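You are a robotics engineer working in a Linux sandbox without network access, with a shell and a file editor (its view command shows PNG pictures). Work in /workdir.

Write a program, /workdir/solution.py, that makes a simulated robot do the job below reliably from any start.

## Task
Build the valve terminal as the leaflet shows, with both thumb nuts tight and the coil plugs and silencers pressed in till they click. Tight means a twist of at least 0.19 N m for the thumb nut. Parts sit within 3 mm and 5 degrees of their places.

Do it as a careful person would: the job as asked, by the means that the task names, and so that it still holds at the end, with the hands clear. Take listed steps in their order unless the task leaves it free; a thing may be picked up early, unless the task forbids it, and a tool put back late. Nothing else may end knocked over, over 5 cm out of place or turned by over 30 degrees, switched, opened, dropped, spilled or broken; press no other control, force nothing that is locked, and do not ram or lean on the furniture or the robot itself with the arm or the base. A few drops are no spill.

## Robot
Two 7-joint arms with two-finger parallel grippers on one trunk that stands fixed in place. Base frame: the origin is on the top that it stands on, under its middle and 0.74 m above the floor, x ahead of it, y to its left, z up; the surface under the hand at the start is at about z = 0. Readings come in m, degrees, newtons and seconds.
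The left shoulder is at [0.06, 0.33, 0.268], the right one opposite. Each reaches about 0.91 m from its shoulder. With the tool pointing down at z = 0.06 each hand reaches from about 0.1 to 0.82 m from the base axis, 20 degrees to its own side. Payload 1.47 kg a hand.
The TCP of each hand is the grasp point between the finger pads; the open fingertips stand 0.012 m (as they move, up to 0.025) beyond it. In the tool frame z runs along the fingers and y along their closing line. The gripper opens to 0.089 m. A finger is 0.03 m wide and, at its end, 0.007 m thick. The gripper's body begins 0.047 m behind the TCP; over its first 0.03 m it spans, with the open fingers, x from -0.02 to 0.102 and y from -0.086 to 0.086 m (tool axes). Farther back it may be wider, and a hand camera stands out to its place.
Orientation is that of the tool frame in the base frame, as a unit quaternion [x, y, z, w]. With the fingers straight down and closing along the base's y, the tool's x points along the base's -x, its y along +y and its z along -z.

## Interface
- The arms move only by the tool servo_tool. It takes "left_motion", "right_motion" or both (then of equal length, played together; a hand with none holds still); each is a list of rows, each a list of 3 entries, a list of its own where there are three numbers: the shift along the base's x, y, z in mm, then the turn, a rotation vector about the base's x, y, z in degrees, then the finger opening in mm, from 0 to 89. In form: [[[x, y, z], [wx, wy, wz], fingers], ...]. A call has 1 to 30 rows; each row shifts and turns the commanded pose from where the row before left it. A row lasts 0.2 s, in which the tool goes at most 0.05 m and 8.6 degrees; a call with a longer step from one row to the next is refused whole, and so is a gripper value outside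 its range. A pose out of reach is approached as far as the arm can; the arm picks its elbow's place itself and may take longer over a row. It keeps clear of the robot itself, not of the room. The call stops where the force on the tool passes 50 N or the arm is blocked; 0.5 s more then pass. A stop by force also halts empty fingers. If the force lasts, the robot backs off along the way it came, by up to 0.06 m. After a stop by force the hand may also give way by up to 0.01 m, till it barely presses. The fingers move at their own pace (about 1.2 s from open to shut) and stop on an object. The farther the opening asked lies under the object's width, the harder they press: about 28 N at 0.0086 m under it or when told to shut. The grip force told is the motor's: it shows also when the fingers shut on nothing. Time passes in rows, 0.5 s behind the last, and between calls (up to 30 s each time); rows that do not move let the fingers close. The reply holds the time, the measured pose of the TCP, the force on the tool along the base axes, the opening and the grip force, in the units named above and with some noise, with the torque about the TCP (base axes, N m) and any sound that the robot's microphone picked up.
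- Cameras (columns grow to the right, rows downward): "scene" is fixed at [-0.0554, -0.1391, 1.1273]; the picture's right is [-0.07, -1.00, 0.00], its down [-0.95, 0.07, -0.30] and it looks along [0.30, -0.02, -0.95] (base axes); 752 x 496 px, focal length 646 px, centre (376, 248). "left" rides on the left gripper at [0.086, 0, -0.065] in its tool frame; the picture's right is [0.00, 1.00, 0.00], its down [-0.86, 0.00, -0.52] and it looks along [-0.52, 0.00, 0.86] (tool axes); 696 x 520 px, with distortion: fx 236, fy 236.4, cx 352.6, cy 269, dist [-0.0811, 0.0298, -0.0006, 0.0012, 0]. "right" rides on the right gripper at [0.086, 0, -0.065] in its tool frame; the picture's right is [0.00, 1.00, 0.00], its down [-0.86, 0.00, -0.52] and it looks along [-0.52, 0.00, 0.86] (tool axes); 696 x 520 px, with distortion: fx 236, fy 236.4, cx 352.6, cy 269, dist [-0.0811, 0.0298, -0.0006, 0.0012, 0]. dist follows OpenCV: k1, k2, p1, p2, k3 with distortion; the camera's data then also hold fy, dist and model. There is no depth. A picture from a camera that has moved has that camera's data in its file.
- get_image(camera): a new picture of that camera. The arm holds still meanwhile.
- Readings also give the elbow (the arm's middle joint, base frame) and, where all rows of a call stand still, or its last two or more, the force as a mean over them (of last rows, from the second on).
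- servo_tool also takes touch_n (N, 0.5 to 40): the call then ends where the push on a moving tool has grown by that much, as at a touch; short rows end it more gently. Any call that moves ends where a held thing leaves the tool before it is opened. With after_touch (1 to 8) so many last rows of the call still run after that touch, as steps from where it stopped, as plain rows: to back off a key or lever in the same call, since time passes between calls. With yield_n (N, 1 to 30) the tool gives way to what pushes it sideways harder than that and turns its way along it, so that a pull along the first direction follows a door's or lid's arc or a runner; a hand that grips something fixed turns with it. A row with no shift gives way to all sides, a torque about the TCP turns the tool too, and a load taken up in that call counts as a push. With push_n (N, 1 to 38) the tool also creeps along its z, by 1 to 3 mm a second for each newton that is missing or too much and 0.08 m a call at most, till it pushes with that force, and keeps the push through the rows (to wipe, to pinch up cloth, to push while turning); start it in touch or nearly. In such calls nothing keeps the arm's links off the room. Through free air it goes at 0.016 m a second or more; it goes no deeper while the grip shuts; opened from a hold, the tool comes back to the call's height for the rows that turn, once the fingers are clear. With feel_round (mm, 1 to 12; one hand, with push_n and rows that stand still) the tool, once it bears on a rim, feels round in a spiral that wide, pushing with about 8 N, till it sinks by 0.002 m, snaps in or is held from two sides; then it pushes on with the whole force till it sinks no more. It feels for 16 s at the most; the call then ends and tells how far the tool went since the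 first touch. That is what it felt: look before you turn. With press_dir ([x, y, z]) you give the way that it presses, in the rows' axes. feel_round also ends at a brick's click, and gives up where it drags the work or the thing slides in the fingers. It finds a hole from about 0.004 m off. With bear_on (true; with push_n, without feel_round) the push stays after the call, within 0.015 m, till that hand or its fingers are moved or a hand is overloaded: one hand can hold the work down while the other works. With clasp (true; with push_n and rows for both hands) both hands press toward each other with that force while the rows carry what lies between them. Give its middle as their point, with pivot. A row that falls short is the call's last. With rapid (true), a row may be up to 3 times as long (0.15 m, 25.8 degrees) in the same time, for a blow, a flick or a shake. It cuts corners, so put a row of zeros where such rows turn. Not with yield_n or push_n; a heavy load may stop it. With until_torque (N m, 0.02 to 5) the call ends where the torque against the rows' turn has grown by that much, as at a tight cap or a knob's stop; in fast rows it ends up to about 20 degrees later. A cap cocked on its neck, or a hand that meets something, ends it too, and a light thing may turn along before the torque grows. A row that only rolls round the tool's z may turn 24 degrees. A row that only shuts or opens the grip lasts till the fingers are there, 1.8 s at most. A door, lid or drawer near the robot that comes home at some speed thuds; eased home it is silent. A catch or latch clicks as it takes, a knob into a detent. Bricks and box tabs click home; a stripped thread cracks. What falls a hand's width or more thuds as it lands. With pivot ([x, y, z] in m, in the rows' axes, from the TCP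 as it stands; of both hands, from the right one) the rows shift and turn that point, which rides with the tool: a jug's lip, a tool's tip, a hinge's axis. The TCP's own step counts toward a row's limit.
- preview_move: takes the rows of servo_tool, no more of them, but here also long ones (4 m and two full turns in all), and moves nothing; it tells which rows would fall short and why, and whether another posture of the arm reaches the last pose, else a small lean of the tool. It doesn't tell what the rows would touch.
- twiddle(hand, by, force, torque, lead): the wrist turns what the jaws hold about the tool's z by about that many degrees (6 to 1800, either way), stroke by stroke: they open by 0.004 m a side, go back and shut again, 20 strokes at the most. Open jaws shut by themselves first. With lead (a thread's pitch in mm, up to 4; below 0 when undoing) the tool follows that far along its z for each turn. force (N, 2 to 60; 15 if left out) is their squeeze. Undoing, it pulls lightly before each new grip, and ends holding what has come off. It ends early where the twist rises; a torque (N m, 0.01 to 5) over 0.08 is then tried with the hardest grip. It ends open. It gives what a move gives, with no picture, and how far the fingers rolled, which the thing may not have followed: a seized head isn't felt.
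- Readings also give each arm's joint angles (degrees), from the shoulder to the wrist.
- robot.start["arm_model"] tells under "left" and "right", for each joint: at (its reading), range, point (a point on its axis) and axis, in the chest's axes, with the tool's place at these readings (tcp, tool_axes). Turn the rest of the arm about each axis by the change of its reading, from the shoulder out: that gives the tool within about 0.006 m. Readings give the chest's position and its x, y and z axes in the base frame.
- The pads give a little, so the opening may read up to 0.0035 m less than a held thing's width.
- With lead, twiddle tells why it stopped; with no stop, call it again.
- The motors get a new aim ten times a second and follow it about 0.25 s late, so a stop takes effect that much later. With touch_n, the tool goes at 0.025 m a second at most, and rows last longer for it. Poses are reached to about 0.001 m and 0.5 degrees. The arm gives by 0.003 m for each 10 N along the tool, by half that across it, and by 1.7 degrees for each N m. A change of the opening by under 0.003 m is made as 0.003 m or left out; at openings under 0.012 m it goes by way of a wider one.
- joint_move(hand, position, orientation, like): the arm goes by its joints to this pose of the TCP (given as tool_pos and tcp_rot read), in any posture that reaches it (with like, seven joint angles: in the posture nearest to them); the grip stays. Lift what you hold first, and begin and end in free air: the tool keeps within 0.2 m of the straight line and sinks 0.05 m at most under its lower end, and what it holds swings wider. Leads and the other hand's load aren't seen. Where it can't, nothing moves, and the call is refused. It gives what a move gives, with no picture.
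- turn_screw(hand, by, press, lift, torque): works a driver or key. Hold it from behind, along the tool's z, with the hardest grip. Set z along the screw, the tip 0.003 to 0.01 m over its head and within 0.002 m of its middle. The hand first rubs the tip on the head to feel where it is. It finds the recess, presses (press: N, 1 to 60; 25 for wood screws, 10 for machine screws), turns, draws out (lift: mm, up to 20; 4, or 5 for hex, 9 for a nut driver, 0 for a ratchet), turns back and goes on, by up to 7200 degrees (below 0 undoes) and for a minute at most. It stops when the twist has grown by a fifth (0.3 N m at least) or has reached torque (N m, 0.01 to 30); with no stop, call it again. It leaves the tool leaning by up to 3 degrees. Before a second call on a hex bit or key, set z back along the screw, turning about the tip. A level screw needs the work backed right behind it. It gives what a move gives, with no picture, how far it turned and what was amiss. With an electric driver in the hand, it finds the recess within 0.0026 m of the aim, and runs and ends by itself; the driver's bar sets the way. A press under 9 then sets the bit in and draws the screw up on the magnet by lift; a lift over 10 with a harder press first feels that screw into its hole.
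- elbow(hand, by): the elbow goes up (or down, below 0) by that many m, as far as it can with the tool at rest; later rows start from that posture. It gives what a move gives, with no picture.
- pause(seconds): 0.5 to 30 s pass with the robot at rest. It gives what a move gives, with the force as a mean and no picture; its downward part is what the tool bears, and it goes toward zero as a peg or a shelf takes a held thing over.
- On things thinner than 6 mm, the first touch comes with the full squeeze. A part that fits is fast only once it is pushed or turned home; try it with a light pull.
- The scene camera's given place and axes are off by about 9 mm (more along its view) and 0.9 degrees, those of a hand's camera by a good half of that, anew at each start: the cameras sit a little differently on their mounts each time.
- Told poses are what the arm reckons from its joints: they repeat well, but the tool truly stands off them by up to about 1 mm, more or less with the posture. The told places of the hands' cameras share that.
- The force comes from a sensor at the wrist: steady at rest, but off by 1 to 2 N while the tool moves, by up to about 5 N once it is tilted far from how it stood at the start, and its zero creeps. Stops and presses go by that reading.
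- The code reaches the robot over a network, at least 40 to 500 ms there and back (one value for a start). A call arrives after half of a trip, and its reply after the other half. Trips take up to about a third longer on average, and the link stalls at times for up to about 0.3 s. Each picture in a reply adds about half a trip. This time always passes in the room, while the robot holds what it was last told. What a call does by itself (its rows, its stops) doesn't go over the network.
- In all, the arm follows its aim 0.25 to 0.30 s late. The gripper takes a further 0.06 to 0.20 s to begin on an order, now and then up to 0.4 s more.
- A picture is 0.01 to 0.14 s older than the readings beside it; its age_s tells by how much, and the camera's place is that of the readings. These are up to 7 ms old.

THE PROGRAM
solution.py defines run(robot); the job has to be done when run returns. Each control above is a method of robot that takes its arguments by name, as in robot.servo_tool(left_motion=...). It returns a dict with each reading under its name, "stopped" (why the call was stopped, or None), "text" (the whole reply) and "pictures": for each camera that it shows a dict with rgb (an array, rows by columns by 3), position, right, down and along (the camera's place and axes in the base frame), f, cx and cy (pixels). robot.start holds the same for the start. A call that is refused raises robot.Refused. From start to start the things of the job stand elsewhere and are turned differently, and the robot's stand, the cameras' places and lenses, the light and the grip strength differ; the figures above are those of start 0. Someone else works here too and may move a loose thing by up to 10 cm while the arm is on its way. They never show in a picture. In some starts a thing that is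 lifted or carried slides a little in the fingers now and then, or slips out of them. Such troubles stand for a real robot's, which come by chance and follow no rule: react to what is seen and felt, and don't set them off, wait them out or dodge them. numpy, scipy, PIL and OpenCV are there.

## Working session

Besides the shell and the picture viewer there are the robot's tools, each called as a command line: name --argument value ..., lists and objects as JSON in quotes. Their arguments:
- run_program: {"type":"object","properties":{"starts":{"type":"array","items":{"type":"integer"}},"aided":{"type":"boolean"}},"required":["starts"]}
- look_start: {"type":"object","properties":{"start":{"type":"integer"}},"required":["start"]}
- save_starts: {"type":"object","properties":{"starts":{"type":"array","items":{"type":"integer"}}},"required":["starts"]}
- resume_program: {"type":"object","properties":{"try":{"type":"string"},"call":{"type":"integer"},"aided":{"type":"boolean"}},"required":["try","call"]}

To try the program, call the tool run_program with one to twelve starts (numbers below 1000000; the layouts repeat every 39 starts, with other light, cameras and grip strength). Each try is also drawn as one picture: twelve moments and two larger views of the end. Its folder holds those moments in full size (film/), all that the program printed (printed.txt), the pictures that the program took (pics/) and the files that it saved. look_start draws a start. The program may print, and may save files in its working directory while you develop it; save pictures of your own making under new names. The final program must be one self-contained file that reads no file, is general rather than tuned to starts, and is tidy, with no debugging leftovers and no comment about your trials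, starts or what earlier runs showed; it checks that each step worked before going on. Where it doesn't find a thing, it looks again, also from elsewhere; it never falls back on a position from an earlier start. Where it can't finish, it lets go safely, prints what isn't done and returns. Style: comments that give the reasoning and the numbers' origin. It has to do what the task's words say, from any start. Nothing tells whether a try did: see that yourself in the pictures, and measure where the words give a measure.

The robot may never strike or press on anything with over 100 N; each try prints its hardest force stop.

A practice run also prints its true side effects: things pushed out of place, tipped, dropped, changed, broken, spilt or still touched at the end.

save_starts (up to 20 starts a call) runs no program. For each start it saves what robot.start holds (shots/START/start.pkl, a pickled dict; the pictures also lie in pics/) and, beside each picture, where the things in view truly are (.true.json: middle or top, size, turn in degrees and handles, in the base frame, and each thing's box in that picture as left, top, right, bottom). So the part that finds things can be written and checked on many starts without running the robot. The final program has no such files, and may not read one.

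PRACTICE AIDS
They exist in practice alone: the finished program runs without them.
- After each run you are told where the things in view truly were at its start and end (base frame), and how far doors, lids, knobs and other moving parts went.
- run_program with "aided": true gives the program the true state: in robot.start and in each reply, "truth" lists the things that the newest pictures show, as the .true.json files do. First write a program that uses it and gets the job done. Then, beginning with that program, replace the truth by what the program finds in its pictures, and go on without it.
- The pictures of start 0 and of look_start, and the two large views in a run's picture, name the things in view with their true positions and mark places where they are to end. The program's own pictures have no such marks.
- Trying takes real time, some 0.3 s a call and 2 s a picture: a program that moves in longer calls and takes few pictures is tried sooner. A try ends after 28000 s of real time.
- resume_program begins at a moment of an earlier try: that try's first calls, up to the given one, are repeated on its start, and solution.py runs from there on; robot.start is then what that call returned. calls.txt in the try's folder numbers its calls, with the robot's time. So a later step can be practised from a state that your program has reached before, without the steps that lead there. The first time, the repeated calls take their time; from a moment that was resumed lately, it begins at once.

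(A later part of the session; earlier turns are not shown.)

```bash
cd /workdir; cat src/50_motion.py src/55_grasps.py
```

```text
# ---------------------------------------------------------------- moving an arm

FLOOR = 70.0  # hands travel above the tallest loose part (59), since parts may have been moved unseen
HOP = np.array([40, 30, 40, 35, 50, 45, 100])  # the longest joint move, joint by joint: a short one needs no detour
STRAIGHT_WRIST = 16.0  # bent less than this, a tool pose hardly tells one posture from another
PARKING = np.array([-80.0, -25, 0, 112, 0, 93, 0])  # folded and swung out to its own side, the hand 400 high
MARGIN = 10.0  # kept from all that is known while travelling


class Space:
    """The room that one arm has while the other stands still."""

    def __init__(self, arm, other, others_joints, solids):
        self.chain = arm.chain
        body = [(np.eye(4), solid) for solid in TRUNK + other.chain.column + other.solids(others_joints)]
        column = [(np.eye(4), solid) for solid in arm.chain.column]
        self.room, self.column, self.body = Obstacles(solids + body), Obstacles(column), Obstacles(body + column)

    def for_hand(self, tools, spheres, floor=0.0):
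        """The clearance of spheres that ride on the tool, for a stack of its poses."""
        placed = carry(tools, spheres)
        height = (placed[..., 2] - placed[..., 3]).min(-1) - floor
        return np.minimum(np.minimum(self.room.clearance(placed), self.column.clearance(placed)), height)

    def for_links(self, joints):
        """The clearance of the arm itself, also from its own hand, for a stack of postures."""
        links, hand = self.chain.arm_spheres(joints), carry(self.chain.tool_poses(joints), HAND_HULL)
        own = length(links[:, :5, None, :3] - hand[:, None, :, :3]) - links[:, :5, None, 3] - hand[:, None, :, 3]
        return np.min([self.room.clearance(links), self.column.clearance(links[:, 5:]) + 35, own.min((1, 2)),
                       (links[..., 2] - links[..., 3]).min(-1) - FLOOR / 2], 0)

    def for_travel(self, joints, spheres):
        return np.minimum(self.for_hand(self.chain.tool_poses(joints), spheres, FLOOR - MARGIN), self.for_links(joints))

    def way_up(self, tool, hand, load):
        """The nearest pose in free air that a straight move from this one gets to: plumb if it can, else slanting."""
        slants = [Z + 0.8 * turn(angle * Z)[:3, 0] for angle in range(0, 360, 45)]
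        for way in [Z] + sorted(slants, key=lambda slant: slant @ tool[:3, 2]):
            tools = np.array([shift(*(rise * way)) @ tool for rise in range(0, 130, 5)])
            both = np.vstack([hand, load])
            passable = np.minimum.accumulate(self.for_hand(tools, hand if way is Z else both)) > 0.4
            free = passable & (self.for_hand(tools, both, FLOOR - MARGIN) > MARGIN + 2)
            if free.any():
                return tools[free.argmax()]
        return None

    def route(self, start, goal, spheres, barred):
        """Postures to pass by straight joint moves: the shortest way through a net whose edges are checked on demand."""
        ends = np.array([start, goal])
        lifted = [self.chain.solve(raised(self.chain.tool_poses(ends), height), ends, 12)[0] for height in (50, 110, 200)]
        upright = [[swing, shoulder, 0, elbow, 0, 180 - shoulder - elbow, roll] for swing in range(-150, 151, 25)
                   for shoulder, elbow in ((-35, 130), (-35, 105), (-15, 112), (-10, 85), (10, 95))
                   for roll in np.linspace(start[6], goal[6], 3)]
        vias = np.vstack(lifted + [upright, np.clip((start + goal) / 2 + SCATTER, self.chain.low + 8, self.chain.high - 8)])
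        bend = np.max(np.outer(np.sign(ends[:, 5]), vias[:, 5]), 0)  # the wrist flips only if the ends differ in it
        vias = vias[(self.chain.slack(vias) > 3) & (bend > STRAIGHT_WRIST)]
        nodes = np.vstack([ends, vias[self.for_travel(vias, spheres) > MARGIN]])
        # The big joints sweep the most room; each stop on the way costs as much as 25 degrees of them.
        cost = length((nodes[:, None] - nodes) * (1, 1, 0.8, 0.8, 0.5, 0.5, 0.25)) + 25
        margins = np.append(np.minimum(self.for_travel(ends, spheres) - 1.5, MARGIN), [MARGIN] * (len(nodes) - 2))
        proven = set()
        for _ in range(400):
            before = dijkstra(cost, indices=1, return_predecessors=True)[1]
            if before[0] < 0:
                break
            path = [0]
            while path[-1] != 1:
                path.append(before[path[-1]])
            for a, b in zip(path, path[1:]):
                if (a, b) not in proven:
                    if tuple(nodes[b].round()) in barred or not self._passes(nodes[a], nodes[b], spheres, margins[[a, b]].min()):
                        cost[a, b] = cost[b, a] = np.inf
                        break
                    proven.add((a, b))
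            else:
                return nodes[path[1:]]
        raise Setback("no free way for the arm")

    def _passes(self, start, goal, spheres, margin):
        joints = np.linspace(start, goal, int(np.abs(goal - start).max() / 2.5) + 3)
        tips = self.chain.tool_poses(joints)[:, :3, 3]
        # joint_move would take a way of its own if the tool strayed by 200 or sank by 50.
        if length(tips - np.linspace(tips[0], tips[-1], len(tips))).max() > 150 or tips[:, 2].min() < tips[[0, -1], 2].min() - 35:
            return False
        return all(self.for_travel(some, spheres).min() > margin for some in (joints[len(joints) // 8::5], joints))


SCATTER = np.random.default_rng(0).normal(0, 35, (120, 7))  # detours round the middle of a joint move


class Arm:
    """One arm with its gripper and camera: what it last reported, and its plain moves."""

    def __init__(self, rig, side):
        self.rig, self.side, self.readings = rig, side, {}
        start = rig.robot.start
        self.chain = Chain(start["arm_model"][side], frame(*start["chest axes"], 1000 * np.array(start["chest position"])))
        self.note(start)
        self.camera = Camera(start["pictures"][side], self.tool)
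        self.aim, self.asked = self.tool, WIDEST  # rows go on from what was commanded, not from what was reached
        self.load = np.zeros((0, 4))
        self.parking = PARKING

    def note(self, reply):
        """Takes in a reply's readings; a picture's reply has none."""
        self.readings.update(reply)
        joints, position, quaternion, self.force, self.torque, width = (
            np.array(self.readings[f"{self.side}_{name}"], float)
            for name in ("joint angles", "tool_pos", "tcp_rot", "ft_force", "wrist_torque", "grip_width"))
        self.joints, self.opening, self.tool = joints, 1000 * float(width), shift(*(1000 * position))
        self.tool[:3, :3] = Rotation.from_quat(quaternion).as_matrix()

    @property
    def parked(self):
        return np.abs(self.joints - self.parking).max() < 15

    def solids(self, joints):
        """Rods round the arm and its hand in a posture, with the 40 mm that the robot keeps between its arms."""
        hand = carry(self.chain.tool_poses(joints[None])[0], HAND_HULL)
        spheres = np.vstack([self.chain.arm_spheres(joints[None])[0], hand]) + (0, 0, 0, 40)
        x, y, z = self.chain.shoulder
        return [rod(x, y, 133, (z - 75, z + 75))] + [rod(x, y, r, (z - 0.8 * r, z + 0.8 * r)) for x, y, z, r in spheres]

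    def choose_parking(self, space):
        """Swings the folded arm, in thought, from where it is towards its parking for as long as the room allows."""
        postures = np.linspace(np.r_[self.joints[0], PARKING[1:]], PARKING, 20)
        room = np.minimum.accumulate(space.for_travel(postures, hand_spheres(WIDEST)).clip(None, 25))
        self.parking = postures[room >= room[0]][-1]

    def cover(self, grown):
        """The hand's solids that its own camera sees, in the tool frame."""
        solids = [solid for solid, _ in finger_solids(self.opening)] + [box((-26, 26), (-90, 90), (-100, -40))]
        return [solid._replace(half=solid.half + grown) for solid in solids]

    def view_of(self, reply):
        return View(self.camera, reply["pictures"][self.side], self.opening)

    def look(self):
        return self.view_of(self.rig.call("get_image", camera=self.side))

    def servo(self, goal=None, pace=25.0, rest=0, **options):
        """Moves the tool in a straight line by rows of pace mm, then rests for some rows; tells why it stopped early."""
        goal = self.aim if goal is None else goal
        step = difference(self.aim, goal)
        count = int(np.ceil(max(length(step[:3]) / pace, length(step[3:]) / 6, not rest)))
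        rows = [[(step[:3] / count).tolist(), (step[3:] / count).tolist(), self.asked] for _ in range(count)]
        rows += [[[0, 0, 0], [0, 0, 0], self.asked]] * rest
        for first in range(0, len(rows), 30):
            stopped = self.rig.call("servo_tool", **{self.side + "_motion": rows[first:first + 30]}, **options)["stopped"]
            if stopped:
                break
        miss = difference(self.tool, goal)
        fell_short = length(miss[:3]) > 12 or length(miss[3:]) > 4
        self.aim = self.tool if stopped or fell_short or "push_n" in options or "yield_n" in options else goal
        return stopped or ("out of reach" if fell_short and "push_n" not in options else None)

    def go(self, goal, **options):
        """A straight move on which nothing is to be met."""
        if stopped := self.servo(goal, **options):
            raise Setback(f"the hand did not get through ({stopped.split(';')[0]})")

    def settle(self, goal):
        """Goes to a pose, feeling its way, and takes out the millimetre that the servo may leave."""
        self.go(goal, pace=5, touch_n=8, rest=1)
        for _ in range(2):
            miss = difference(self.tool, goal)
            if length(miss[:3]) > 0.35 or length(miss[3:]) > 0.25:
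                self.go(moved(self.aim, miss), rest=1)

    def grip(self, opening):
        self.asked = float(np.clip(opening, 0, WIDEST))
        self.servo()

    def travel(self, joints, space):
        """Goes to a posture by joint moves; a move that the robot refuses is planned round."""
        spheres = np.vstack([hand_spheres(self.opening), self.load])
        barred = set()
        for _ in range(8):
            try:
                start = self.joints
                for via in space.route(start, joints, spheres, barred):
                    hops = np.linspace(start, via, int(np.ceil((np.abs(via - start) / HOP).max())) + 1)[1:-1]
                    for hop in [*hops[np.abs(hops[:, 5]) > STRAIGHT_WRIST], via]:
                        if not self._jump(hop):
                            raise Setback("the arm was stopped on its way")
                    start = via
                return
            except self.rig.robot.Refused:
                barred.add(tuple(via.round()))
        raise Setback("the robot refuses the way")

    def _jump(self, joints):
        goal = self.chain.tool_poses(joints[None])[0]
        reply = self.rig.call("joint_move", hand=self.side, position=(goal[:3, 3] / 1000).tolist(), like=joints.tolist(),
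                              orientation=Rotation.from_matrix(goal[:3, :3]).as_quat().tolist())
        self.aim = self.tool if reply["stopped"] else goal
        return not reply["stopped"]

    def reach(self, targets, space, slack=8.0):
        """For each way to bend the wrist, the best posture (with its cost) from which the tool passes through the targets."""
        joints = self.chain.postures(targets[0])
        first, cost = joints, np.zeros(len(joints))
        for target in targets:
            if len(joints):
                joints, arrived = self.chain.solve(target, joints, 8)
                room, spare = space.for_links(joints), self.chain.slack(joints)
                # The servo moves the elbow a little on its own, so postures with room to spare are better.
                cramp = np.maximum(0, 30 - spare) + np.maximum(0, 35 - room) + np.maximum(0, 30 - np.abs(joints[:, 5]))
                cost = cost + cramp / len(targets)
                good = arrived & (spare > slack) & (room > MARGIN) & (np.abs(joints[:, 5]) > STRAIGHT_WRIST)
                first, joints, cost = first[good], joints[good], cost[good]
        if not len(joints):
            return {}
        # The servo favours an upright elbow; a wrist bent backwards or rolled far takes a wide swing to get to.
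        cost = cost + 0.25 * np.abs(self.chain.elbow_lean(first)) + 0.01 * length(first - self.joints)
        cost = cost + 15 * (first[:, 5] < 0) + 0.1 * np.maximum(0, np.abs(first[:, [2, 4]]) - 60).sum(1)
        return {np.sign(first[k, 5]): (first[k], cost[k]) for k in np.argsort(-cost)}


class Rig:
    """The robot with both arms."""

    def __init__(self, robot):
        self.robot = robot
        self.arms = [Arm(self, "left"), Arm(self, "right")]
        self.heard = ""

    def call(self, control, **arguments):
        reply = getattr(self.robot, control)(**arguments)
        for arm in self.arms:
            arm.note(reply)
        self.heard += str(reply.get("heard") or "")
        return reply

    def other(self, arm):
        return self.arms[arm is self.arms[0]]
# ---------------------------------------------------------------- how the parts can be held and how they lie

Grasp = namedtuple("Grasp", "tool width cost")  # the tool's pose in the part's frame
TIP_GAP = 1.8  # left between a fingertip and what the part rests on


def pinch(tip, way, closing, width, costs=(0, 0)):
    """The two grasps whose fingertips point this way and end at tip: the camera may be on either side."""
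    way = unit(np.asarray(way, float))
    return [Grasp(frame(np.cross(y, way), y, way, tip - way * tip_reach(width)), width, cost)
            for y, cost in zip((closing, -closing), costs)]


def slanted(corner, slant, width, cost):
    """A grasp for a part that lies on its -y side and is to stand up, the fingers slant degrees from upright at first.

    The fingertips' lowest corner then is at this (y, z) of the part. The camera has to be on the upper side.
    """
    sine, cosine = np.sin(np.radians(slant)), np.cos(np.radians(slant))
    tip = np.r_[0, corner] + FINGER_HALF * np.array([0, sine, -cosine])
    return [grasp for grasp in pinch(tip, (0, -cosine, -sine), X, width, (cost, cost)) if grasp.tool[1, 0] > 0]


def all_round(solid, closing_axes):
    """Grasps of a solid from twelve sides; the slanting ones can turn it from one face on to the next."""
    grasps = []
    for k, angle in itertools.product(closing_axes, np.radians(np.arange(0, 360, 30))):
        i, j = np.eye(3)[[(k + 1) % 3, (k + 2) % 3]]
        way, across = np.cos(angle) * i + np.sin(angle) * j, np.cos(angle) * j - np.sin(angle) * i
        # The fingertips' corners stay short of the faces that they point at.
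        deepest = np.minimum(solid.half - TIP_GAP - FINGER_HALF * np.abs(across), 8)
        tip = solid.centre + np.sign(way) * (np.abs(way) > 0.1) * deepest
        grasps += pinch(tip, way, np.eye(3)[k], 2 * solid.half[k], [10 + 8 * abs(np.sin(2 * angle)) + solid.half[k] / 4] * 2)
    return grasps


class Kind:
    """A sort of part: its shape, how many there are, the turns that leave it alike, the ways it can lie, and its grasps."""

    def __init__(self, shape, count, turns, rests, fitting, turning):
        self.shape, self.name, self.count = shape, shape.name, count
        self.fitting, self.grasps = fitting, fitting + turning
        self.twins = np.array([shift(*shape.middle) @ turn(vector) @ shift(*-shape.middle) for vector in turns])
        self.spheres = np.vstack([spheres_in(solid, 7) for solid in shape.solids if solid.half.min() > 1])
        # Each rest has the part's body over the origin; the first is how it is laid out.
        body = max(shape.solids, key=lambda solid: solid.half.prod())
        tipped = [turn(vector) @ shift(*-body.centre) for vector in rests]
        self.rests = [raised(pose, -apply(pose, shape.edge_points)[:, 2].min()) for pose in tipped]

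    def twin_near(self, pose, other):
        """Of the poses that look like this one, the one turned most like the other."""
        poses = pose @ self.twins
        return poses[(poses[:, :3, :3] * other[:3, :3]).sum((1, 2)).argmax()]

    def can_hold(self, grasp, rest):
        """Whether the hand keeps off the table with this grasp on a part that lies so."""
        placed = carry(rest @ self.twins @ grasp.tool, hand_spheres(grasp.width))
        return (placed[..., 2] - placed[..., 3]).min(-1).max() > 0.4

    def turns_needed(self):
        """For each rest, how often a part has to be put down on another side before it can be fitted."""
        holds = np.array([[self.can_hold(grasp, rest) for grasp in self.grasps] for rest in self.rests])
        needed = np.where(holds[:, :len(self.fitting)].any(1), 0, 9)
        for _ in self.rests:
            needed = np.minimum(needed, np.where(holds @ holds.T, needed + 1, 9).min(1))
        return needed


def valve_kind(shape):
    # Between fitted neighbours the gap is 14 wide: the fingers' thin ends go between the bodies, ahead of the coils.
    fitting = pinch((0, -11, 16), -Z, X, 22, (12, 0))
    return Kind(shape, 2, [0 * Z], [0 * Z, 90 * Y, -90 * Y, -90 * X, 90 * X, 143 * X], fitting, all_round(shape.solids[0], (0, 1)))


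QUARTERS = [90 * k * Z for k in range(4)]
ROUND = [15 * k * Z for k in range(24)]
WHITE, BLUE = valve_kind(WHITE_VALVE), valve_kind(BLUE_VALVE)
BLANK = Kind(BLOCK, 1, [0 * Z, 180 * Z], [0 * Z, 90 * Y], pinch((0, -11, 16), -Z, X, 22, (12, 0)), all_round(BLOCK.solids[0], (0, 1)))
# Behind the fitted bar only station 4 has no coil, so that is where a finger has room.
CLAMP = Kind(BAR, 1, [0 * Z, 180 * Z], [0 * Z], pinch((STATIONS[3], 0, TIP_GAP), -Z, Y, 14, (6, 0)),
             [grasp for x in (-60, -20, 0, 20, 60) for grasp in pinch((x, 0, TIP_GAP), -Z, Y, 14, [10 + abs(x) / 4] * 2)])
THUMB = Kind(NUT, 2, ROUND, [0 * Z, 90 * X, 180 * X], pinch((0, 0, 3), -Z, Y, 24.6)[:1], all_round(NUT.solids[0], (0,)))
# Where a lying plug or silencer has no room at its sides, it can be taken by its ends.
COIL_PLUG = Kind(PLUG, 4, QUARTERS, [90 * X, 0 * Z, 180 * X],
                 slanted((TIP_GAP - 9, 17), 55, 18, 0) + slanted((TIP_GAP - 9, 21), 45, 18, 3) + pinch((0, 0, 6), -Z, X, 18)[:1],
                 all_round(PLUG.solids[0], (0,)) + pinch((0, TIP_GAP - 9, 13.5), -Y, Z, 27, (25, 25)))
MUFFLER = Kind(SILENCER, 2, ROUND, [93 * X, 180 * X],
               slanted((TIP_GAP - 7.7, 33), 55, 15.4, 0) + slanted((TIP_GAP - 7.7, 37), 45, 15.4, 3),
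               all_round(rod(0, 0, 7.7, (20.4, 49.5)), (0,)) + pinch((0, -5, 24.8), -Y, Z, 49.5, (25, 25)))
STAND = Kind(HOLDER, 1, [0 * Z, 180 * Z], [0 * Z], [], [])
KINDS = [WHITE, BLUE, BLANK, CLAMP, THUMB, COIL_PLUG, MUFFLER, STAND]
```

```bash
cd /workdir; cat src/60_plans.py src/65_manifold.py src/68_reading.py
```

```text
# ---------------------------------------------------------------- planning a part's way

# How an arm gets at a part: the part's pose as the grasp takes it, the opening of the fingers,
# the tool's pose in free air from which it comes down, and the arm's posture up there.
Access = namedtuple("Access", "pose opening hover joints cost")
Move = namedtuple("Move", "arm grasp pick place fits")


class Thing:
    """A part at a pose, with how sharply and how surely it was last seen there."""

    def __init__(self, kind, pose):
        self.kind, self.pose, self.fitted = kind, pose, False
        self.sharpness, self.trust, self.inspected = 0.0, 0.0, False

    @property
    def middle(self):
        return apply(self.pose, self.kind.shape.middle)

    @property
    def solids(self):
        return [(self.pose, solid) for solid in self.kind.shape.solids]


class Bench:
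    """What is known to stand on the table, and the ways to move a part among it."""

    def __init__(self, rig):
        self.rig, self.things = rig, []
        self.manifold = None
        self.fixtures = []  # posed solids besides the manifold: the leaflet, the wall and the side tables
        self.barred = []  # arms with tool poses that turned out not to work

    def solids(self, without=None):
        posed = self.fixtures + [solid for thing in self.things if thing is not without for solid in thing.solids]
        return posed + [(self.manifold, solid) for solid in MANIFOLD.solids if self.manifold is not None]

    def loose(self, kind):
        return [thing for thing in self.things if thing.kind is kind and not thing.fitted]

    def space(self, arm, without=None, parked=False):
        other = self.rig.other(arm)
        return Space(arm, other, other.parking if parked else other.joints, self.solids(without))

    def send(self, arm, joints, opening=None):
        """Takes an arm to a posture, with the other one out of its way."""
        other = self.rig.other(arm)
        if not other.parked:
            other.travel(other.parking, self.space(other))
        if opening is not None and abs(opening - arm.asked) > 0.5:
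            arm.grip(opening)
        arm.travel(joints, self.space(arm))

    def access(self, arm, space, kind, grasp, poses, gaps, tries=3):
        """The cheapest way for an arm to get a grasp on to a part in one of some poses, for each way to bend the wrist.

        The gaps are what the fingers may stand open on each side of the part, the wider ones preferred.
        """
        tools, options = poses @ grasp.tool, []
        usable = space.for_hand(tools, hand_spheres(grasp.width)) > 0.4
        for side, tool in self.barred:
            usable &= (side != arm.side) | (length(difference(np.broadcast_to(tool, tools.shape), tools)) > 20)
        rows = np.flatnonzero(usable)
        for gap in gaps:
            if len(rows):
                spheres = hand_spheres(grasp.width + 2 * gap)
                way = np.array([raised(tools[rows], height) for height in (0, 6, 14, LIFT)])
                room = space.for_hand(way, spheres, -np.inf).min(0)
                cost = 2 * (gaps[0] - gap) + 2 * np.maximum(0, 7 - room)
                cost += np.maximum(0, 22 - space.body.clearance(carry(way, spheres)).min(0))
                options += [(c, row, grasp.width + 2 * gap) for c, row, r in zip(cost, rows, room) if r > 0.4]
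                rows = rows[room < 4]
        # Worth trying first are the poses that lean the hand towards its shoulder and keep its roll joint free.
        outward = unit((tools[:, :3, 3] - arm.chain.shoulder) * (1, 1, 0))
        awkward = -10 * (outward * tools[:, :3, 2]).sum(1) + 20 * np.maximum(0, -(outward * tools[:, :3, 0]).sum(1) - 0.75)
        load, best = carry(inverse(grasp.tool), kind.spheres), {}
        for cost, row, opening in sorted(options, key=lambda option: option[0] + awkward[option[1]])[:tries]:
            above = raised(tools[row], LIFT)
            hover = space.way_up(above, hand_spheres(opening), load)
            postures = {} if hover is None else arm.reach([hover, above, tools[row]], space)
            for bend, (joints, cramp) in postures.items():
                if bend not in best or cost + cramp < best[bend].cost:
                    best[bend] = Access(poses[row], opening, hover, joints, cost + cramp)
        return best

    def plan(self, thing, goal, staging=True):
        """The next move for a part: straight to its goal if one grasp does that, else to a place from where one does."""
        kind = thing.kind
        spaces = {arm: self.space(arm, thing, parked=True) for arm in self.rig.arms}

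        def access(arm, grasp, pose, gaps=PICK_GAPS, tries=3):
            return self.access(arm, spaces[arm], kind, grasp, pose @ kind.twins, gaps, tries)

        @functools.cache
        def fitting(arm, index):
            return access(arm, kind.fitting[index], goal, RELEASE_GAPS)

        def direct(pose):
            moves = []
            for arm, (index, grasp) in itertools.product(spaces, enumerate(kind.fitting)):
                for bend, pick in access(arm, grasp, pose).items():
                    if bend in fitting(arm, index):  # the robot does not flip its wrist with a load
                        moves.append(Move(arm, grasp, pick, fitting(arm, index)[bend], True))
            return min(moves, key=move_cost, default=None)

        best = direct(thing.pose)
        if not staging or (best and move_cost(best) < AWKWARD):
            return best
        picks = sorted(((arm, grasp, pick) for arm in spaces for grasp in kind.grasps
                        for pick in access(arm, grasp, thing.pose, tries=2).values()),
                       key=lambda pick: pick[1].cost + pick[2].cost)
        options = [(kind.turns_needed[r], order, rest) for order, (_, grasp, _) in enumerate(picks)
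                   for r, rest in enumerate(kind.rests) if kind.can_hold(grasp, rest)]
        spots, fallback = self.free_spots(thing), None
        for turns, order, rest in sorted(options, key=lambda option: option[:2])[:6]:
            arm, grasp, pick = picks[order]
            for spot, yaw in itertools.product(spots, (0, 180, 45, 225, 90, 270, 135, 315)):
                pose = shift(*spot) @ turn((heading(self.manifold) + yaw) * Z) @ rest
                place = access(arm, grasp, pose, tries=2).get(np.sign(pick.joints[5]))
                if place and place.cost < AWKWARD / 2:
                    move, onward = Move(arm, grasp, pick, place, False), turns or direct(pose)
                    if turns or (onward and move_cost(onward) < AWKWARD):
                        return best if best and move_cost(best) < move_cost(move) + AWKWARD / 2 else move
                    fallback = fallback or (onward and move)
        return best or fallback

    def free_spots(self, thing, count=5):
        """Open places on the table to put a part down, at an easy reach and not far from where it is."""
        grid = apply(self.manifold, np.array(list(itertools.product(range(-440, 441, 20), range(-260, 121, 20), [0]))))
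        radius = length(thing.kind.shape.bounds.half[:2])
        body = [(np.eye(4), solid) for arm in self.rig.arms for solid in TRUNK + arm.chain.column]
        probes = np.column_stack([grid + 10 * Z, np.full(len(grid), radius)])[:, None]
        room = Obstacles(self.solids(thing) + body).clearance(probes, 90)
        reaches = np.array([length((grid - arm.chain.shoulder)[:, :2]) for arm in self.rig.arms])
        cost = 0.1 * length(grid - thing.middle) - room + 0.4 * np.maximum(0, np.abs(reaches - 480) - 110).sum(0)
        cost[(room < 15) | (length(grid - thing.middle) < 30)] = np.inf
        spots = []
        while len(spots) < count and np.isfinite(cost.min()):
            spots.append(grid[cost.argmin()])
            cost[length(grid - spots[-1]) < 90] = np.inf
        return spots


def move_cost(move):
    return move.grasp.cost + move.pick.cost + move.place.cost + 0.02 * length(move.pick.joints - move.place.joints)


AWKWARD = 56.0  # a move that costs more is cramped enough to prefer putting the part down on the way
LIFT = 25.0  # the last stretch down to a part, and the first one up, is always plumb
PICK_GAPS, RELEASE_GAPS = (10, 6, 3.5), (3, 2)
# ---------------------------------------------------------------- finding the manifold and measuring the cameras

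def spot_manifold(view, yaws):
    """The manifold's rough pose by its five dark gaskets, sought in the picture redrawn from above; None if they don't show."""
    cell, half, centre = 3.0, 190, 330 * X  # the stations then lie 12 cells apart
    steps = np.arange(-half, half + 1) * cell
    pixels = view.pixels(np.stack([*np.meshgrid(steps, steps), np.full((len(steps),) * 2, DECK)], -1) + centre)
    top = view.sample(np.log(view.rgb.mean(2) + 5), pixels)

    def best(yaws, scales):
        found = []
        for yaw, scale in itertools.product(yaws, scales):
            spin = cv2.getRotationMatrix2D((half, half), yaw, 1 / scale)
            turned = cv2.warpAffine(top, spin, top.shape, borderMode=cv2.BORDER_REPLICATE)
            gasket, deck = cv2.blur(turned, (7, 17)), cv2.blur(turned, (5, 17))
            sides = np.array([np.roll(deck, at + side, 1) - np.roll(gasket, at, 1) for at in range(-24, 25, 12) for side in (-6, 6)])
            _, contrast, _, middle = cv2.minMaxLoc(np.minimum(sides.mean(0), sides.min(0) + 0.3))
            found.append((contrast, yaw, scale, middle))
        return max(found)

    # A camera that sits up to 20 mm off its told place shows the pattern up to a tenth larger or smaller.
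    rough = best(yaws, (0.95, 1.05))[1]
    contrast, yaw, scale, middle = best(rough + np.arange(-3.0, 4), np.arange(0.89, 1.12, 0.02))
    if contrast < 0.55:  # the gaskets are darker than the deck by 0.7 to 1 in log brightness
        return None
    pose = shift(*centre) @ turn(yaw * Z) @ shift(*((np.array(middle) - half) * cell * scale))
    return shift(*((view.eye - apply(pose, DECK * Z)) * (1 - 1 / scale))) @ pose


def right_way_round(view, pose):
    """The gaskets look the same from both sides; the blue ports are at the back."""
    def blueness(candidate):
        rims = [(x + 6 * np.cos(a), y + 6 * np.sin(a), PORT_TOP) for x, y in PORTS for a in range(6)]
        pixels = view.pixels(apply(candidate, rims))
        rgb = view.sample(view.rgb, pixels[None])[0] + 5
        return (np.log(rgb[:, 2] / rgb[:, 0]).clip(0) * view.shows(pixels)).sum()

    return max((pose, pose @ turn(180 * Z)), key=blueness)


# One picture's measure of the manifold: the pose in the camera's frame, and the information on it in base axes.
Sighting = namedtuple("Sighting", "view seen information")


def sight_manifold(view, cover, known):
    """Measures the manifold in one picture; a known pose, if there is one, narrows the search for its heading."""
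    pose = spot_manifold(view, np.arange(-180.0, 0, 4) if known is None else [heading(known)])
    if pose is None:
        return None
    pose = right_way_round(view, pose) if known is None else pose
    # The gaskets alone come first: the many parallel edges round the deck are easily taken for each other.
    prior = stiffness((20, 20, 20, 0.7, 0.7, 5))
    pose = fit_pose(GASKETS, pose, [(view, cover)], prior, (4, 3, 3, 2, 2))
    pose = fit_pose(MANIFOLD, pose, [(view, cover)], prior, (2.5, 2.5, 2, 2, 1.5, 1.5))
    match = match_edges(view, MANIFOLD, pose, cover, 1.5)
    if (match.weights * (np.abs(match.misses) < 0.6)).sum() < max(200, 0.5 * len(match.misses)):
        return None
    information = normal_equations(match, pose[:3, 3], 1.5)[0] + 1e-3 * np.eye(6)
    # The arm truly stands up to 1 mm off its told pose, which no number of edge points averages out.
    doubt = np.linalg.inv(information) + np.diag(np.square([0.5, 0.5, 0.5, 0.2, 0.2, 0.1]))
    # Glare widens bright faces by a fraction of a pixel, which shows as an error in range: 0.5 mm at 250, 3 at 600.
    sight_line = pose[:3, 3] - view.eye
    doubt[:3, :3] += np.outer(sight_line, sight_line) * (8e-6 * length(sight_line)) ** 2
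    return Sighting(view, inverse(view.pose) @ pose, np.linalg.inv(doubt))


def calibrate(cameras, sightings):
    """Sets the cameras' mounts so that all sightings show one manifold that stands on the table, and gives its pose."""
    first = sightings[0].view.pose @ sightings[0].seen
    weights = [np.linalg.cholesky(sighting.information).T for sighting in sightings]

    def settle(values):
        for camera, step in zip(cameras, values[3:].reshape(-1, 6)):
            camera.mount = moved(camera.told_mount, step)
        return shift(first[0, 3] + values[0], first[1, 3] + values[1]) @ turn((heading(first) + values[2]) * Z)

    def misses(values):
        pose = settle(values)
        rows = [weight @ difference(pose, s.view.pose @ s.seen) for s, weight in zip(sightings, weights)]
        softened = [row / (1 + (length(row) / 6) ** 2) ** 0.25 for row in rows]  # one bad fit must not spoil the rest
        return np.concatenate(softened + [values[3:] / np.tile([10, 10, 10, 0.7, 0.7, 0.7], len(cameras))])

    return settle(least_squares(misses, np.zeros(3 + 6 * len(cameras))).x)
# ---------------------------------------------------------------- finding parts in a picture

# The materials that betray a part on the table, the least patch of them (mm2) that counts, and the parts that may be behind it.
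SEEDS = [(("red",), 150, [CLAMP]), (("blue",), 60, [BLUE]), (("orange", "brown", "brass"), 50, [COIL_PLUG, MUFFLER, THUMB]),
         (("light", "dark", "black"), 150, [WHITE, BLUE, BLANK, STAND])]
ON_TABLE = stiffness((3, 3, 0.01, 0.01, 0.01, 8))


def refine(view, thing, cover, prior):
    """Fits a thing to the edges, which may lie up to 2.2 mm off at first, and gives their support."""
    shape, reach = thing.kind.shape, max(2, 2.2 * view.scale(thing.middle))
    thing.pose = fit_pose(shape, thing.pose, [(view, cover)], prior, np.geomspace(reach, 1.5, 5))
    return support(view, shape, thing.pose, cover)


def identify(evidence, patch, kinds, upset, level=0.0):
    """The part of one of these kinds, lying on this level, that best explains a patch, and its support.

    A part is taken to lie as it was laid out unless the picture clearly says otherwise or its kind is among the upset.
    """
    view, chance, found = evidence.view, np.random.default_rng(0), []
    for kind in kinds:
        shape = kind.shape
        for order, rest in enumerate(raised(np.array(kind.rests), level)):
            odds, count = (1, 400) if order == 0 else (0.95, 400) if kind in upset else (0.75, 120)
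            # Each guess lays some point of the part, turned some way, on some pixel of the patch.
            guesses = np.column_stack([np.zeros((count, 2)), np.linspace(0, 360, count)])
            points = apply(planar(guesses) @ rest, chance.choice(shape.face_points, (count, 1)))[:, 0]
            rays = evidence.rays[chance.choice(patch, count)]
            guesses[:, :2] = (view.eye + rays * (points - view.eye)[:, 2:] / rays[:, 2:] - points)[:, :2]
            best, area = climb(lambda values: evidence.weigh(shape, planar(values) @ rest)[0], guesses,
                               np.abs(rest[:3, :3]) @ shape.bounds.half, flips=True)
            found.append((odds * area, Thing(kind, planar(best[None])[0] @ rest)))
    found.sort(key=lambda each: -each[0])
    cover = Obstacles(evidence.posed)
    rivals = [(area, thing, refine(view, thing, cover, ON_TABLE)) for area, thing in found[:3] if area >= 0.7 * max(found[0][0], 0)]
    return max(rivals, key=lambda rival: rival[0] * (0.5 + rival[2]), default=(0, None, 0))[1:]


def detect(evidence, wanted, upset):
    """The parts of the wanted kinds that a picture shows besides its known scene, the largest patches taken first."""
    found, tried = [], {colours: np.zeros(len(evidence.rays), bool) for colours, _, _ in SEEDS}
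    for _ in range(24):
        patches = [(area, patch, colours, kinds) for colours, least, kinds in SEEDS if wanted.intersection(kinds)
                   for area, patch in evidence.patches(colours) if area > least and tried[colours][patch].mean() < 0.5]
        if not patches:
            break
        _, patch, colours, kinds = max(patches, key=lambda each: each[0])
        tried[colours][patch] = True
        thing, backing = identify(evidence, patch, [kind for kind in kinds if kind in wanted], upset)
        if thing:
            seen = evidence.appraise(thing.kind.shape, thing.pose)
            room = Obstacles(evidence.posed).clearance(carry(thing.pose, thing.kind.spheres))
            # True parts fit by 0.4 to 0.85 with a support of 0.5 to 1; shadows and slivers of other things fail in one of these.
            if min(seen.fit / 0.25, backing / 0.4, (seen.fit + backing) / 0.9, seen.share / 0.4) > 1 and room > -4:
                thing.sharpness, thing.trust = seen.sharpness, seen.fit + backing + min(seen.sharpness, 1)
                evidence.paint(thing.solids)
                found.append(thing)
    return found
```

```bash
cd /workdir; cat src/70_lookout.py src/80_handling.py
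```

```text
# ---------------------------------------------------------------- looking about

Viewpoint = namedtuple("Viewpoint", "cost arm joints tool")
GRID = np.stack(np.meshgrid(np.arange(-600.0, 601, 20), np.arange(-370.0, 401, 20), [8.0]), -1)[:, :, 0]  # over the table


class Lookout:
    """Takes the pictures, and keeps what the bench knows in step with them."""

    def __init__(self, bench):
        self.bench, self.rig = bench, bench.rig
        self.sightings, self.sheets = [], []
        self.upset = set()  # kinds of which a part may have fallen over
        self.doubt = np.ones(GRID.shape[:2])  # how much it is worth looking at each cell of the grid

    def viewpoints(self, arm, point, height, ahead):
        """From all round, easy postures with the fingers down that have a point this far below and ahead of the camera."""
        space, mount = self.bench.space(arm, parked=True), arm.camera.told_mount
        place = shift(-ahead, 0, height) @ DOWN @ shift(*-mount[:3, 3])
        tools = np.array([shift(*point) @ turn(yaw * Z) @ place for yaw in range(0, 360, 30)])
        found = []
        for tool in tools[space.for_hand(tools, hand_spheres(WIDEST), FLOOR - MARGIN) > MARGIN + 2]:
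            eye = (tool @ mount)[:3, 3]
            if not any(solids.hide(eye, point[None])[0] for solids in (space.room, space.column)):
                joints, cost = arm.reach([tool], space).get(1, (None, np.inf))
                if cost < AWKWARD:  # the arm that is out already saves parking it
                    found.append(Viewpoint(cost + 10 * (not self.rig.other(arm).parked), arm, joints, tool))
        return found

    def visit(self, options, cost=lambda option: option.cost):
        """Takes a picture from the best viewpoint that the arm gets to; gives the arm and the view, or None."""
        for option in sorted(options, key=cost)[:4]:
            try:
                self.bench.send(option.arm, option.joints, opening=WIDEST)
                return option.arm, option.arm.look()
            except Setback:
                continue
        return None

    # ------------------------------------------------ the fixed scene

    def sight(self, arm, view):
        """Measures the manifold in a picture and adjusts it, and the cameras, to all measures so far."""
        cover = Obstacles((view.tool, solid) for solid in arm.cover(12))
        sighting = sight_manifold(view, cover, self.bench.manifold)
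        if sighting:
            self.sightings.append(sighting)
            self.bench.manifold = calibrate([each.camera for each in self.rig.arms], self.sightings)

    def begin(self):
        """Finds the manifold, has each camera see it from all sides to learn where that camera sits, and reads these views."""
        bench, views = self.bench, [(arm, arm.view_of(self.rig.robot.start)) for arm in self.rig.arms]
        for arm, view in views:
            self.sight(arm, view)
        if bench.manifold is None:
            self.seek_manifold()
        bench.fixtures = [(bench.manifold, solid) for solid in SURROUNDINGS]
        bench.fixtures += [(bench.manifold @ pose, solid) for pose, solid in LEAFLET_ZONE]
        for arm in self.rig.arms:
            arm.choose_parking(bench.space(arm, parked=True))
        for arm in self.rig.arms[::-1]:
            options = [option for x in (-45, 45) for option in self.viewpoints(arm, apply(bench.manifold, (x, 0, 45)), 210, 100)]
            for _ in range(7):
                if sum(sighting.view.camera is arm.camera for sighting in self.sightings) > 3:
                    break
                taken = np.array([view.tool for each, view in views if each is arm])

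                def sameness(option):
                    steps = difference(taken, np.broadcast_to(option.tool, taken.shape))
                    return option.cost - (0.1 * length(steps[:, :2]).clip(0, 150) + 0.6 * length(steps[:, 3:]).clip(0, 70)).min()

                if seen := self.visit(options, sameness):
                    views.append(seen)
                    self.sight(*seen)
        self.find_leaflet(views)
        for arm, view in views[2:]:
            self.observe(arm, view)

    def seek_manifold(self):
        """Looks for the manifold from well above the leaflet, over the middle of each arm's reach."""
        for arm, y, yaw in itertools.product(self.rig.arms, (0, 150, -150), (0, 40, -40)):
            tool = shift(300, y, 400) @ turn(yaw * Z) @ DOWN
            options = [Viewpoint(cost, arm, joints, tool) for joints, cost in arm.reach([tool], self.bench.space(arm, parked=True)).values()]
            if seen := self.visit(options):
                self.sight(*seen)
            if self.bench.manifold is not None:
                return
        raise Setback("the manifold is nowhere to be seen")

    def find_leaflet(self, views):
        """Fits the leaflet to where paper hides the table, and keeps the arms off its true place from then on."""
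        bench, samples = self.bench, []
        for arm, view in views:
            evidence = self.evidence(arm, view, [])
            pixels = np.flatnonzero(evidence.colours == TABLE_TOP)[::17]
            gains = evidence.gain(evidence.coarse_tones.reshape(-1, 3)[pixels], LIGHT, TABLE_TOP)
            samples.append((view.eye, evidence.rays[pixels], gains))

        def paper(values):
            tents = [Obstacles(leaflet(pose)[1:]) for pose in bench.manifold @ planar(values)]
            return np.array([sum(gains[tent.cast(eye, rays)[1] >= 0].sum() for eye, rays, gains in samples) for tent in tents])

        guesses = np.array(list(itertools.product(range(-150, 151, 60), range(215, 320, 25), range(-16, 17, 8))), float)
        best, _ = climb(paper, guesses, np.array([210, 100]), steps=(10, 6, 4, 3, 2, 1))
        self.sheets = leaflet(bench.manifold @ planar(best[None])[0], grown=6)
        bench.fixtures = [(bench.manifold, solid) for solid in SURROUNDINGS] + self.sheets

    # ------------------------------------------------ the parts

    def scene(self, arm, tool, things, grown=2.5):
        """What an arm's camera has before it: the fixed scene, the robot, and these things."""
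        posed = [(self.bench.manifold, solid) for solid in [TABLE] + MANIFOLD.solids] + self.sheets
        posed += [(tool, solid) for solid in arm.cover(grown)]
        posed += [(np.eye(4), solid) for solid in TRUNK + [solid for each in self.rig.arms for solid in each.chain.column]]
        return posed + [solid for thing in things for solid in thing.solids]

    def evidence(self, arm, view, things):
        return Evidence(view, self.scene(arm, view.tool, things))

    def covered(self, arm, tool):
        """Which cells of the grid an arm's camera sees from this tool pose, near enough to be sure of a plug."""
        eye, cells = tool @ arm.camera.mount, apply(self.bench.manifold, GRID.reshape(-1, 3))
        seen = arm.camera.shows(arm.camera.pixels(apply(inverse(eye), cells)), 15) & (length(cells - eye[:3, 3]) < 450)
        seen[seen] = ~Obstacles(self.scene(arm, tool, self.bench.things)).hide(eye[:3, 3], cells[seen], grown=3)
        return seen.reshape(GRID.shape[:2])

    def observe(self, arm, view):
        """Reads a picture: a part that it gainsays, or shows much better than before, is found anew."""
        things = self.bench.things
        evidence, doubted = self.evidence(arm, view, [thing for thing in things if thing.fitted]), []
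        for thing in sorted((thing for thing in things if not thing.fitted), key=lambda thing: length(thing.middle - view.eye)):
            seen = evidence.appraise(thing.kind.shape, thing.pose)
            judged = seen.share > 0.4 and length(thing.middle - view.eye) < FARTHEST - 60
            if judged and (seen.fit < 0.1 or seen.sharpness > 1.25 * thing.sharpness):
                doubted.append((thing, seen))
            else:
                evidence.paint(thing.solids)
        wanted = {kind for kind in KINDS if sum(thing.kind is kind and thing.fitted for thing in things) < kind.count}
        fresh = detect(evidence, wanted, self.upset)
        taken = Obstacles(solid for thing in fresh for solid in thing.solids)
        for thing, seen in doubted:
            if seen.fit < 0 or taken.clearance(carry(thing.pose, thing.kind.spheres)) < -3:
                things.remove(thing)
                self.suspect(thing.middle, 0.3 * (seen.fit < 0))
        things += fresh
        for kind in KINDS:  # where there seem to be too many, the least sure are old places or illusions
            ranked = sorted((thing for thing in things if thing.kind is kind),
                            key=lambda thing: -thing.trust - 9 * thing.fitted - 0.5 * (thing in fresh))
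            for thing in ranked[kind.count:]:
                things.remove(thing)
        self.doubt[self.covered(arm, view.tool)] *= 0.15

    def suspect(self, point, weight=1.0):
        """Makes the next search begin round this point."""
        self.doubt += weight * np.exp(-0.5 * (length((apply(self.bench.manifold, GRID) - point)[..., :2]) / 90) ** 2)

    def search(self):
        """Takes and reads one more picture, of the part of the table that is most in doubt."""
        bench, cells = self.bench, apply(self.bench.manifold, GRID)
        body = Obstacles(self.scene(self.rig.arms[0], raised(DOWN, 1000), bench.things)[1:])
        free = body.clearance(np.dstack([cells, np.zeros(cells.shape[:2])])[..., None, :]) > 8
        # Parts are laid out within reach, and seldom behind the leaflet or at the table's rim.
        worth = free * np.exp(-(length(GRID[..., :2] / (560, 330)) / 1.1) ** 4)
        for _ in range(8):
            most = cv2.GaussianBlur(self.doubt * worth, (0, 0), 3) * free
            point = cells.reshape(-1, 3)[most.argmax()]
            options = [option for arm in self.rig.arms for height, ahead in ((250, 70), (230, 210))
                       for option in self.viewpoints(arm, point, height, ahead)]
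            stake = (self.doubt * worth * (length(cells - point) < 300)).sum()
            seen = self.visit(options, lambda option: option.cost
                              - 80 * (self.doubt * worth)[self.covered(option.arm, option.tool)].sum() / stake)
            self.doubt[length(cells - point) < 70] *= 0.3
            if seen:
                return self.observe(*seen)
        raise Setback("the arms find no place to look from")

    def survey(self):
        """Looks about till the whole kit is known, so that no hand comes down on a part unseen."""
        for _ in range(10):
            if len(self.bench.things) < sum(kind.count for kind in KINDS):
                self.search()

    def find(self, kind):
        """The loose parts of a kind, searched for if none is known."""
        for _ in range(14):
            if self.bench.loose(kind):
                return self.bench.loose(kind)
            self.search()
        raise Setback(f"no {kind.name} is to be found")

    def inspect(self, thing):
        """Looks at a part from close by, since its heading or even its kind may be wrong if it was only seen from afar."""
        point = thing.middle * (1, 1, 0) + (2 * thing.middle[2] + 3) * Z
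        for height, ahead in ((165, 70), (190, 150), (260, 60)):
            if seen := self.visit([option for arm in self.rig.arms for option in self.viewpoints(arm, point, height, ahead)]):
                return self.observe(*seen)
        return None
# ---------------------------------------------------------------- picking up and putting down

def gap_between(kind, pose, other):
    """How far a part's middle is shifted (mm), and the part turned (degrees), from one pose to another."""
    to_middle = shift(*kind.shape.middle)
    step = difference(pose @ to_middle, other @ to_middle)
    return length(step[:3]), length(step[3:])


class Hold:
    """A part between an arm's fingers, with its pose in the tool's frame."""

    def __init__(self, thing, move):
        self.thing, self.move, self.arm, self.shape = thing, move, move.arm, thing.kind.shape
        # Closing, the fingers centre the part and square it up; along their faces it stays as it lay.
        to_middle = shift(*self.shape.middle)
        planned = inverse(move.grasp.tool) @ to_middle
        step = difference(planned, inverse(self.arm.tool) @ thing.pose @ to_middle) * (1, 0, 1, 0, 1, 0)
        self.pose = moved(planned, step) @ inverse(to_middle)

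    @property
    def lost(self):
        return self.arm.opening < self.move.grasp.width - 4.5  # the pads give by up to 3.5

    def measure(self, view):
        """Finds the part in the fingers; it may have slid along their faces, or swivelled between them."""
        cover, to_middle = Obstacles((view.tool, solid) for solid in self.arm.cover(0)), shift(*self.shape.middle)
        slides = [(0, 0, 0, 0, 0, 0)] + [(x, 0, z, 0, angle, 0) for x, z in ((0, 0), (4, 0), (-4, 0), (0, 4), (3, 8), (-3, 8))
                                         for angle in (-10, 0, 10)]
        guesses = [view.tool @ moved(self.pose @ to_middle, np.array(slide, float)) @ inverse(to_middle) for slide in slides]
        # One picture tells the range poorly, so the part counts as unmoved unless another pose fits clearly better.
        still, backing = best_fit(view, self.shape, guesses[:1], cover, stiffness((0.15, 0.5, 0.15, 0.1, 0.3, 0.1), view.tool))
        slid, better = best_fit(view, self.shape, guesses, cover, stiffness((3, 0.5, 3, 0.1, 8, 0.1), view.tool))
        self.pose = inverse(view.tool) @ (slid if better > backing + 0.12 else still)
        self.arm.load = carry(self.pose, self.thing.kind.spheres)
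        return max(backing, better)


class Hands:
    """Takes parts from the table and puts them back on it."""

    def __init__(self, lookout):
        self.lookout, self.bench = lookout, lookout.bench
        self.hold = None

    def look_again(self, arm, thing):
        """Finds a part anew in this arm's picture, and gives it as it now lies; it has to be about where it was."""
        thing.sharpness = 0
        self.lookout.observe(arm, arm.look())
        near = [other for other in self.bench.loose(thing.kind) if length(other.middle - thing.middle) < 20]
        if not near:
            raise Setback(f"the {thing.kind.name} is no longer there")
        return min(near, key=lambda other: length(other.middle - thing.middle))

    def pick(self, thing, move):
        """Takes a part and lifts it into free air."""
        bench, arm, kind, grasp = self.bench, move.arm, thing.kind, move.grasp
        try:
            bench.send(arm, move.pick.joints, move.pick.opening)
        except Setback:
            bench.barred.append((arm.side, move.pick.pose @ grasp.tool))
            raise
        thing = self.look_again(arm, thing)
        pose = kind.twin_near(thing.pose, move.pick.pose)
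        access = bench.access(arm, bench.space(arm, thing), kind, grasp, pose[None], PICK_GAPS).get(np.sign(arm.joints[5]))
        if access is None or gap_between(kind, move.pick.pose, pose)[1] > 20:
            raise Setback(f"the {kind.name} lies otherwise than it seemed")
        move, tool = move._replace(pick=access), pose @ grasp.tool
        if access.opening != move.pick.opening or abs(arm.asked - access.opening) > 0.5:
            arm.grip(access.opening)
        try:
            arm.go(access.hover)
            arm.go(raised(tool, LIFT), touch_n=8)
            arm.go(tool, pace=5, touch_n=8, rest=1)
        except Setback:
            bench.barred.append((arm.side, tool))
            thing.sharpness = 0
            raise

        # Someone may have moved it meanwhile; if not, this closest look tells best how it will sit in the fingers.
        view, thing.pose = arm.look(), pose
        cover = Obstacles(self.lookout.scene(arm, view.tool, [other for other in bench.things if other is not thing], grown=0))
        if refine(view, thing, cover, stiffness((1.5, 1.5, 0.3, 0.2, 0.2, 3))) < 0.4:
            thing.sharpness = 0
            raise Setback(f"the {kind.name} is not between the fingers")
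        arm.grip(0)
        if abs(arm.opening - grasp.width + 1.5) > 3:
            thing.sharpness = 0
            arm.grip(access.opening)
            raise Setback(f"the fingers did not close on the {kind.name} as they should")
        bench.things.remove(thing)
        self.hold = Hold(thing, move)
        arm.load = carry(self.hold.pose, kind.spheres)
        arm.go(raised(tool, LIFT), pace=12)
        arm.go(access.hover, pace=15)

    def carry_to(self, access):
        hold = self.hold
        try:
            self.bench.send(hold.arm, access.joints)
        except Setback:
            if not hold.lost:
                self.bench.barred.append((hold.arm.side, access.pose @ hold.move.grasp.tool))
            raise

    def let_go(self, opening):
        """Opens the fingers; the part stays where the hand has it."""
        hold, self.hold = self.hold, None
        hold.thing.pose, hold.thing.sharpness = hold.arm.tool @ hold.pose, 0
        hold.arm.load = hold.arm.load[:0]
        self.bench.things.append(hold.thing)
        hold.arm.grip(opening)

    def set_down(self, access):
        """Puts the held part on the table, by touch."""
        hold, arm = self.hold, self.hold.arm
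        self.carry_to(access)
        hold.measure(arm.look())
        # However the part sits in the fingers now, the hand keeps its planned tilt and only stops higher or lower.
        tool = access.pose @ hold.move.grasp.tool
        tool = raised(tool, max(-apply(tool @ hold.pose, hold.shape.edge_points)[:, 2].min(), -1))
        arm.go(raised(tool, LIFT), touch_n=8)
        arm.go(raised(tool, 6), touch_n=8)
        arm.servo(raised(tool, -3), pace=1.5, touch_n=3)
        if hold.lost:
            raise Setback(f"the {hold.thing.kind.name} slipped")
        self.let_go(access.opening)
        self.lookout.upset.add(hold.thing.kind)
        self.withdraw(arm)
        self.lookout.observe(arm, arm.look())

    def withdraw(self, arm):
        """Takes a hand up into free air."""
        space, hand = self.bench.space(arm), hand_spheres(arm.opening)
        if space.for_hand(arm.tool[None], np.vstack([hand, arm.load]), FLOOR - MARGIN)[0] <= MARGIN:
            above = raised(arm.aim, LIFT)
            hover = space.way_up(above, hand, arm.load)
            arm.servo(above, pace=12)
            arm.servo(raised(above, 70) if hover is None else hover)

    def recover(self):
        """After a setback: puts back what is still held, frees the hands, and looks at where it happened."""
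        for _ in range(3):
            if self.hold and not self.hold.lost:
                try:
                    self.withdraw(self.hold.arm)
                    self.set_down(self.hold.move.pick)
                except Setback:
                    continue
        if self.hold and not self.hold.lost:  # no way back: down to whatever lies below, so that nothing falls
            arm = self.hold.arm
            arm.servo(raised(arm.aim, -arm.aim[2, 3]), pace=3, touch_n=4)
            self.let_go(arm.opening + 6)
        if self.hold:
            arm = self.hold.arm
            self.lookout.upset.add(self.hold.thing.kind)
            self.lookout.suspect(arm.tool[:3, 3], 3)
            self.hold, arm.load = None, arm.load[:0]
        for arm in self.bench.rig.arms:
            if not arm.parked:
                self.withdraw(arm)
                self.lookout.observe(arm, arm.look())
```

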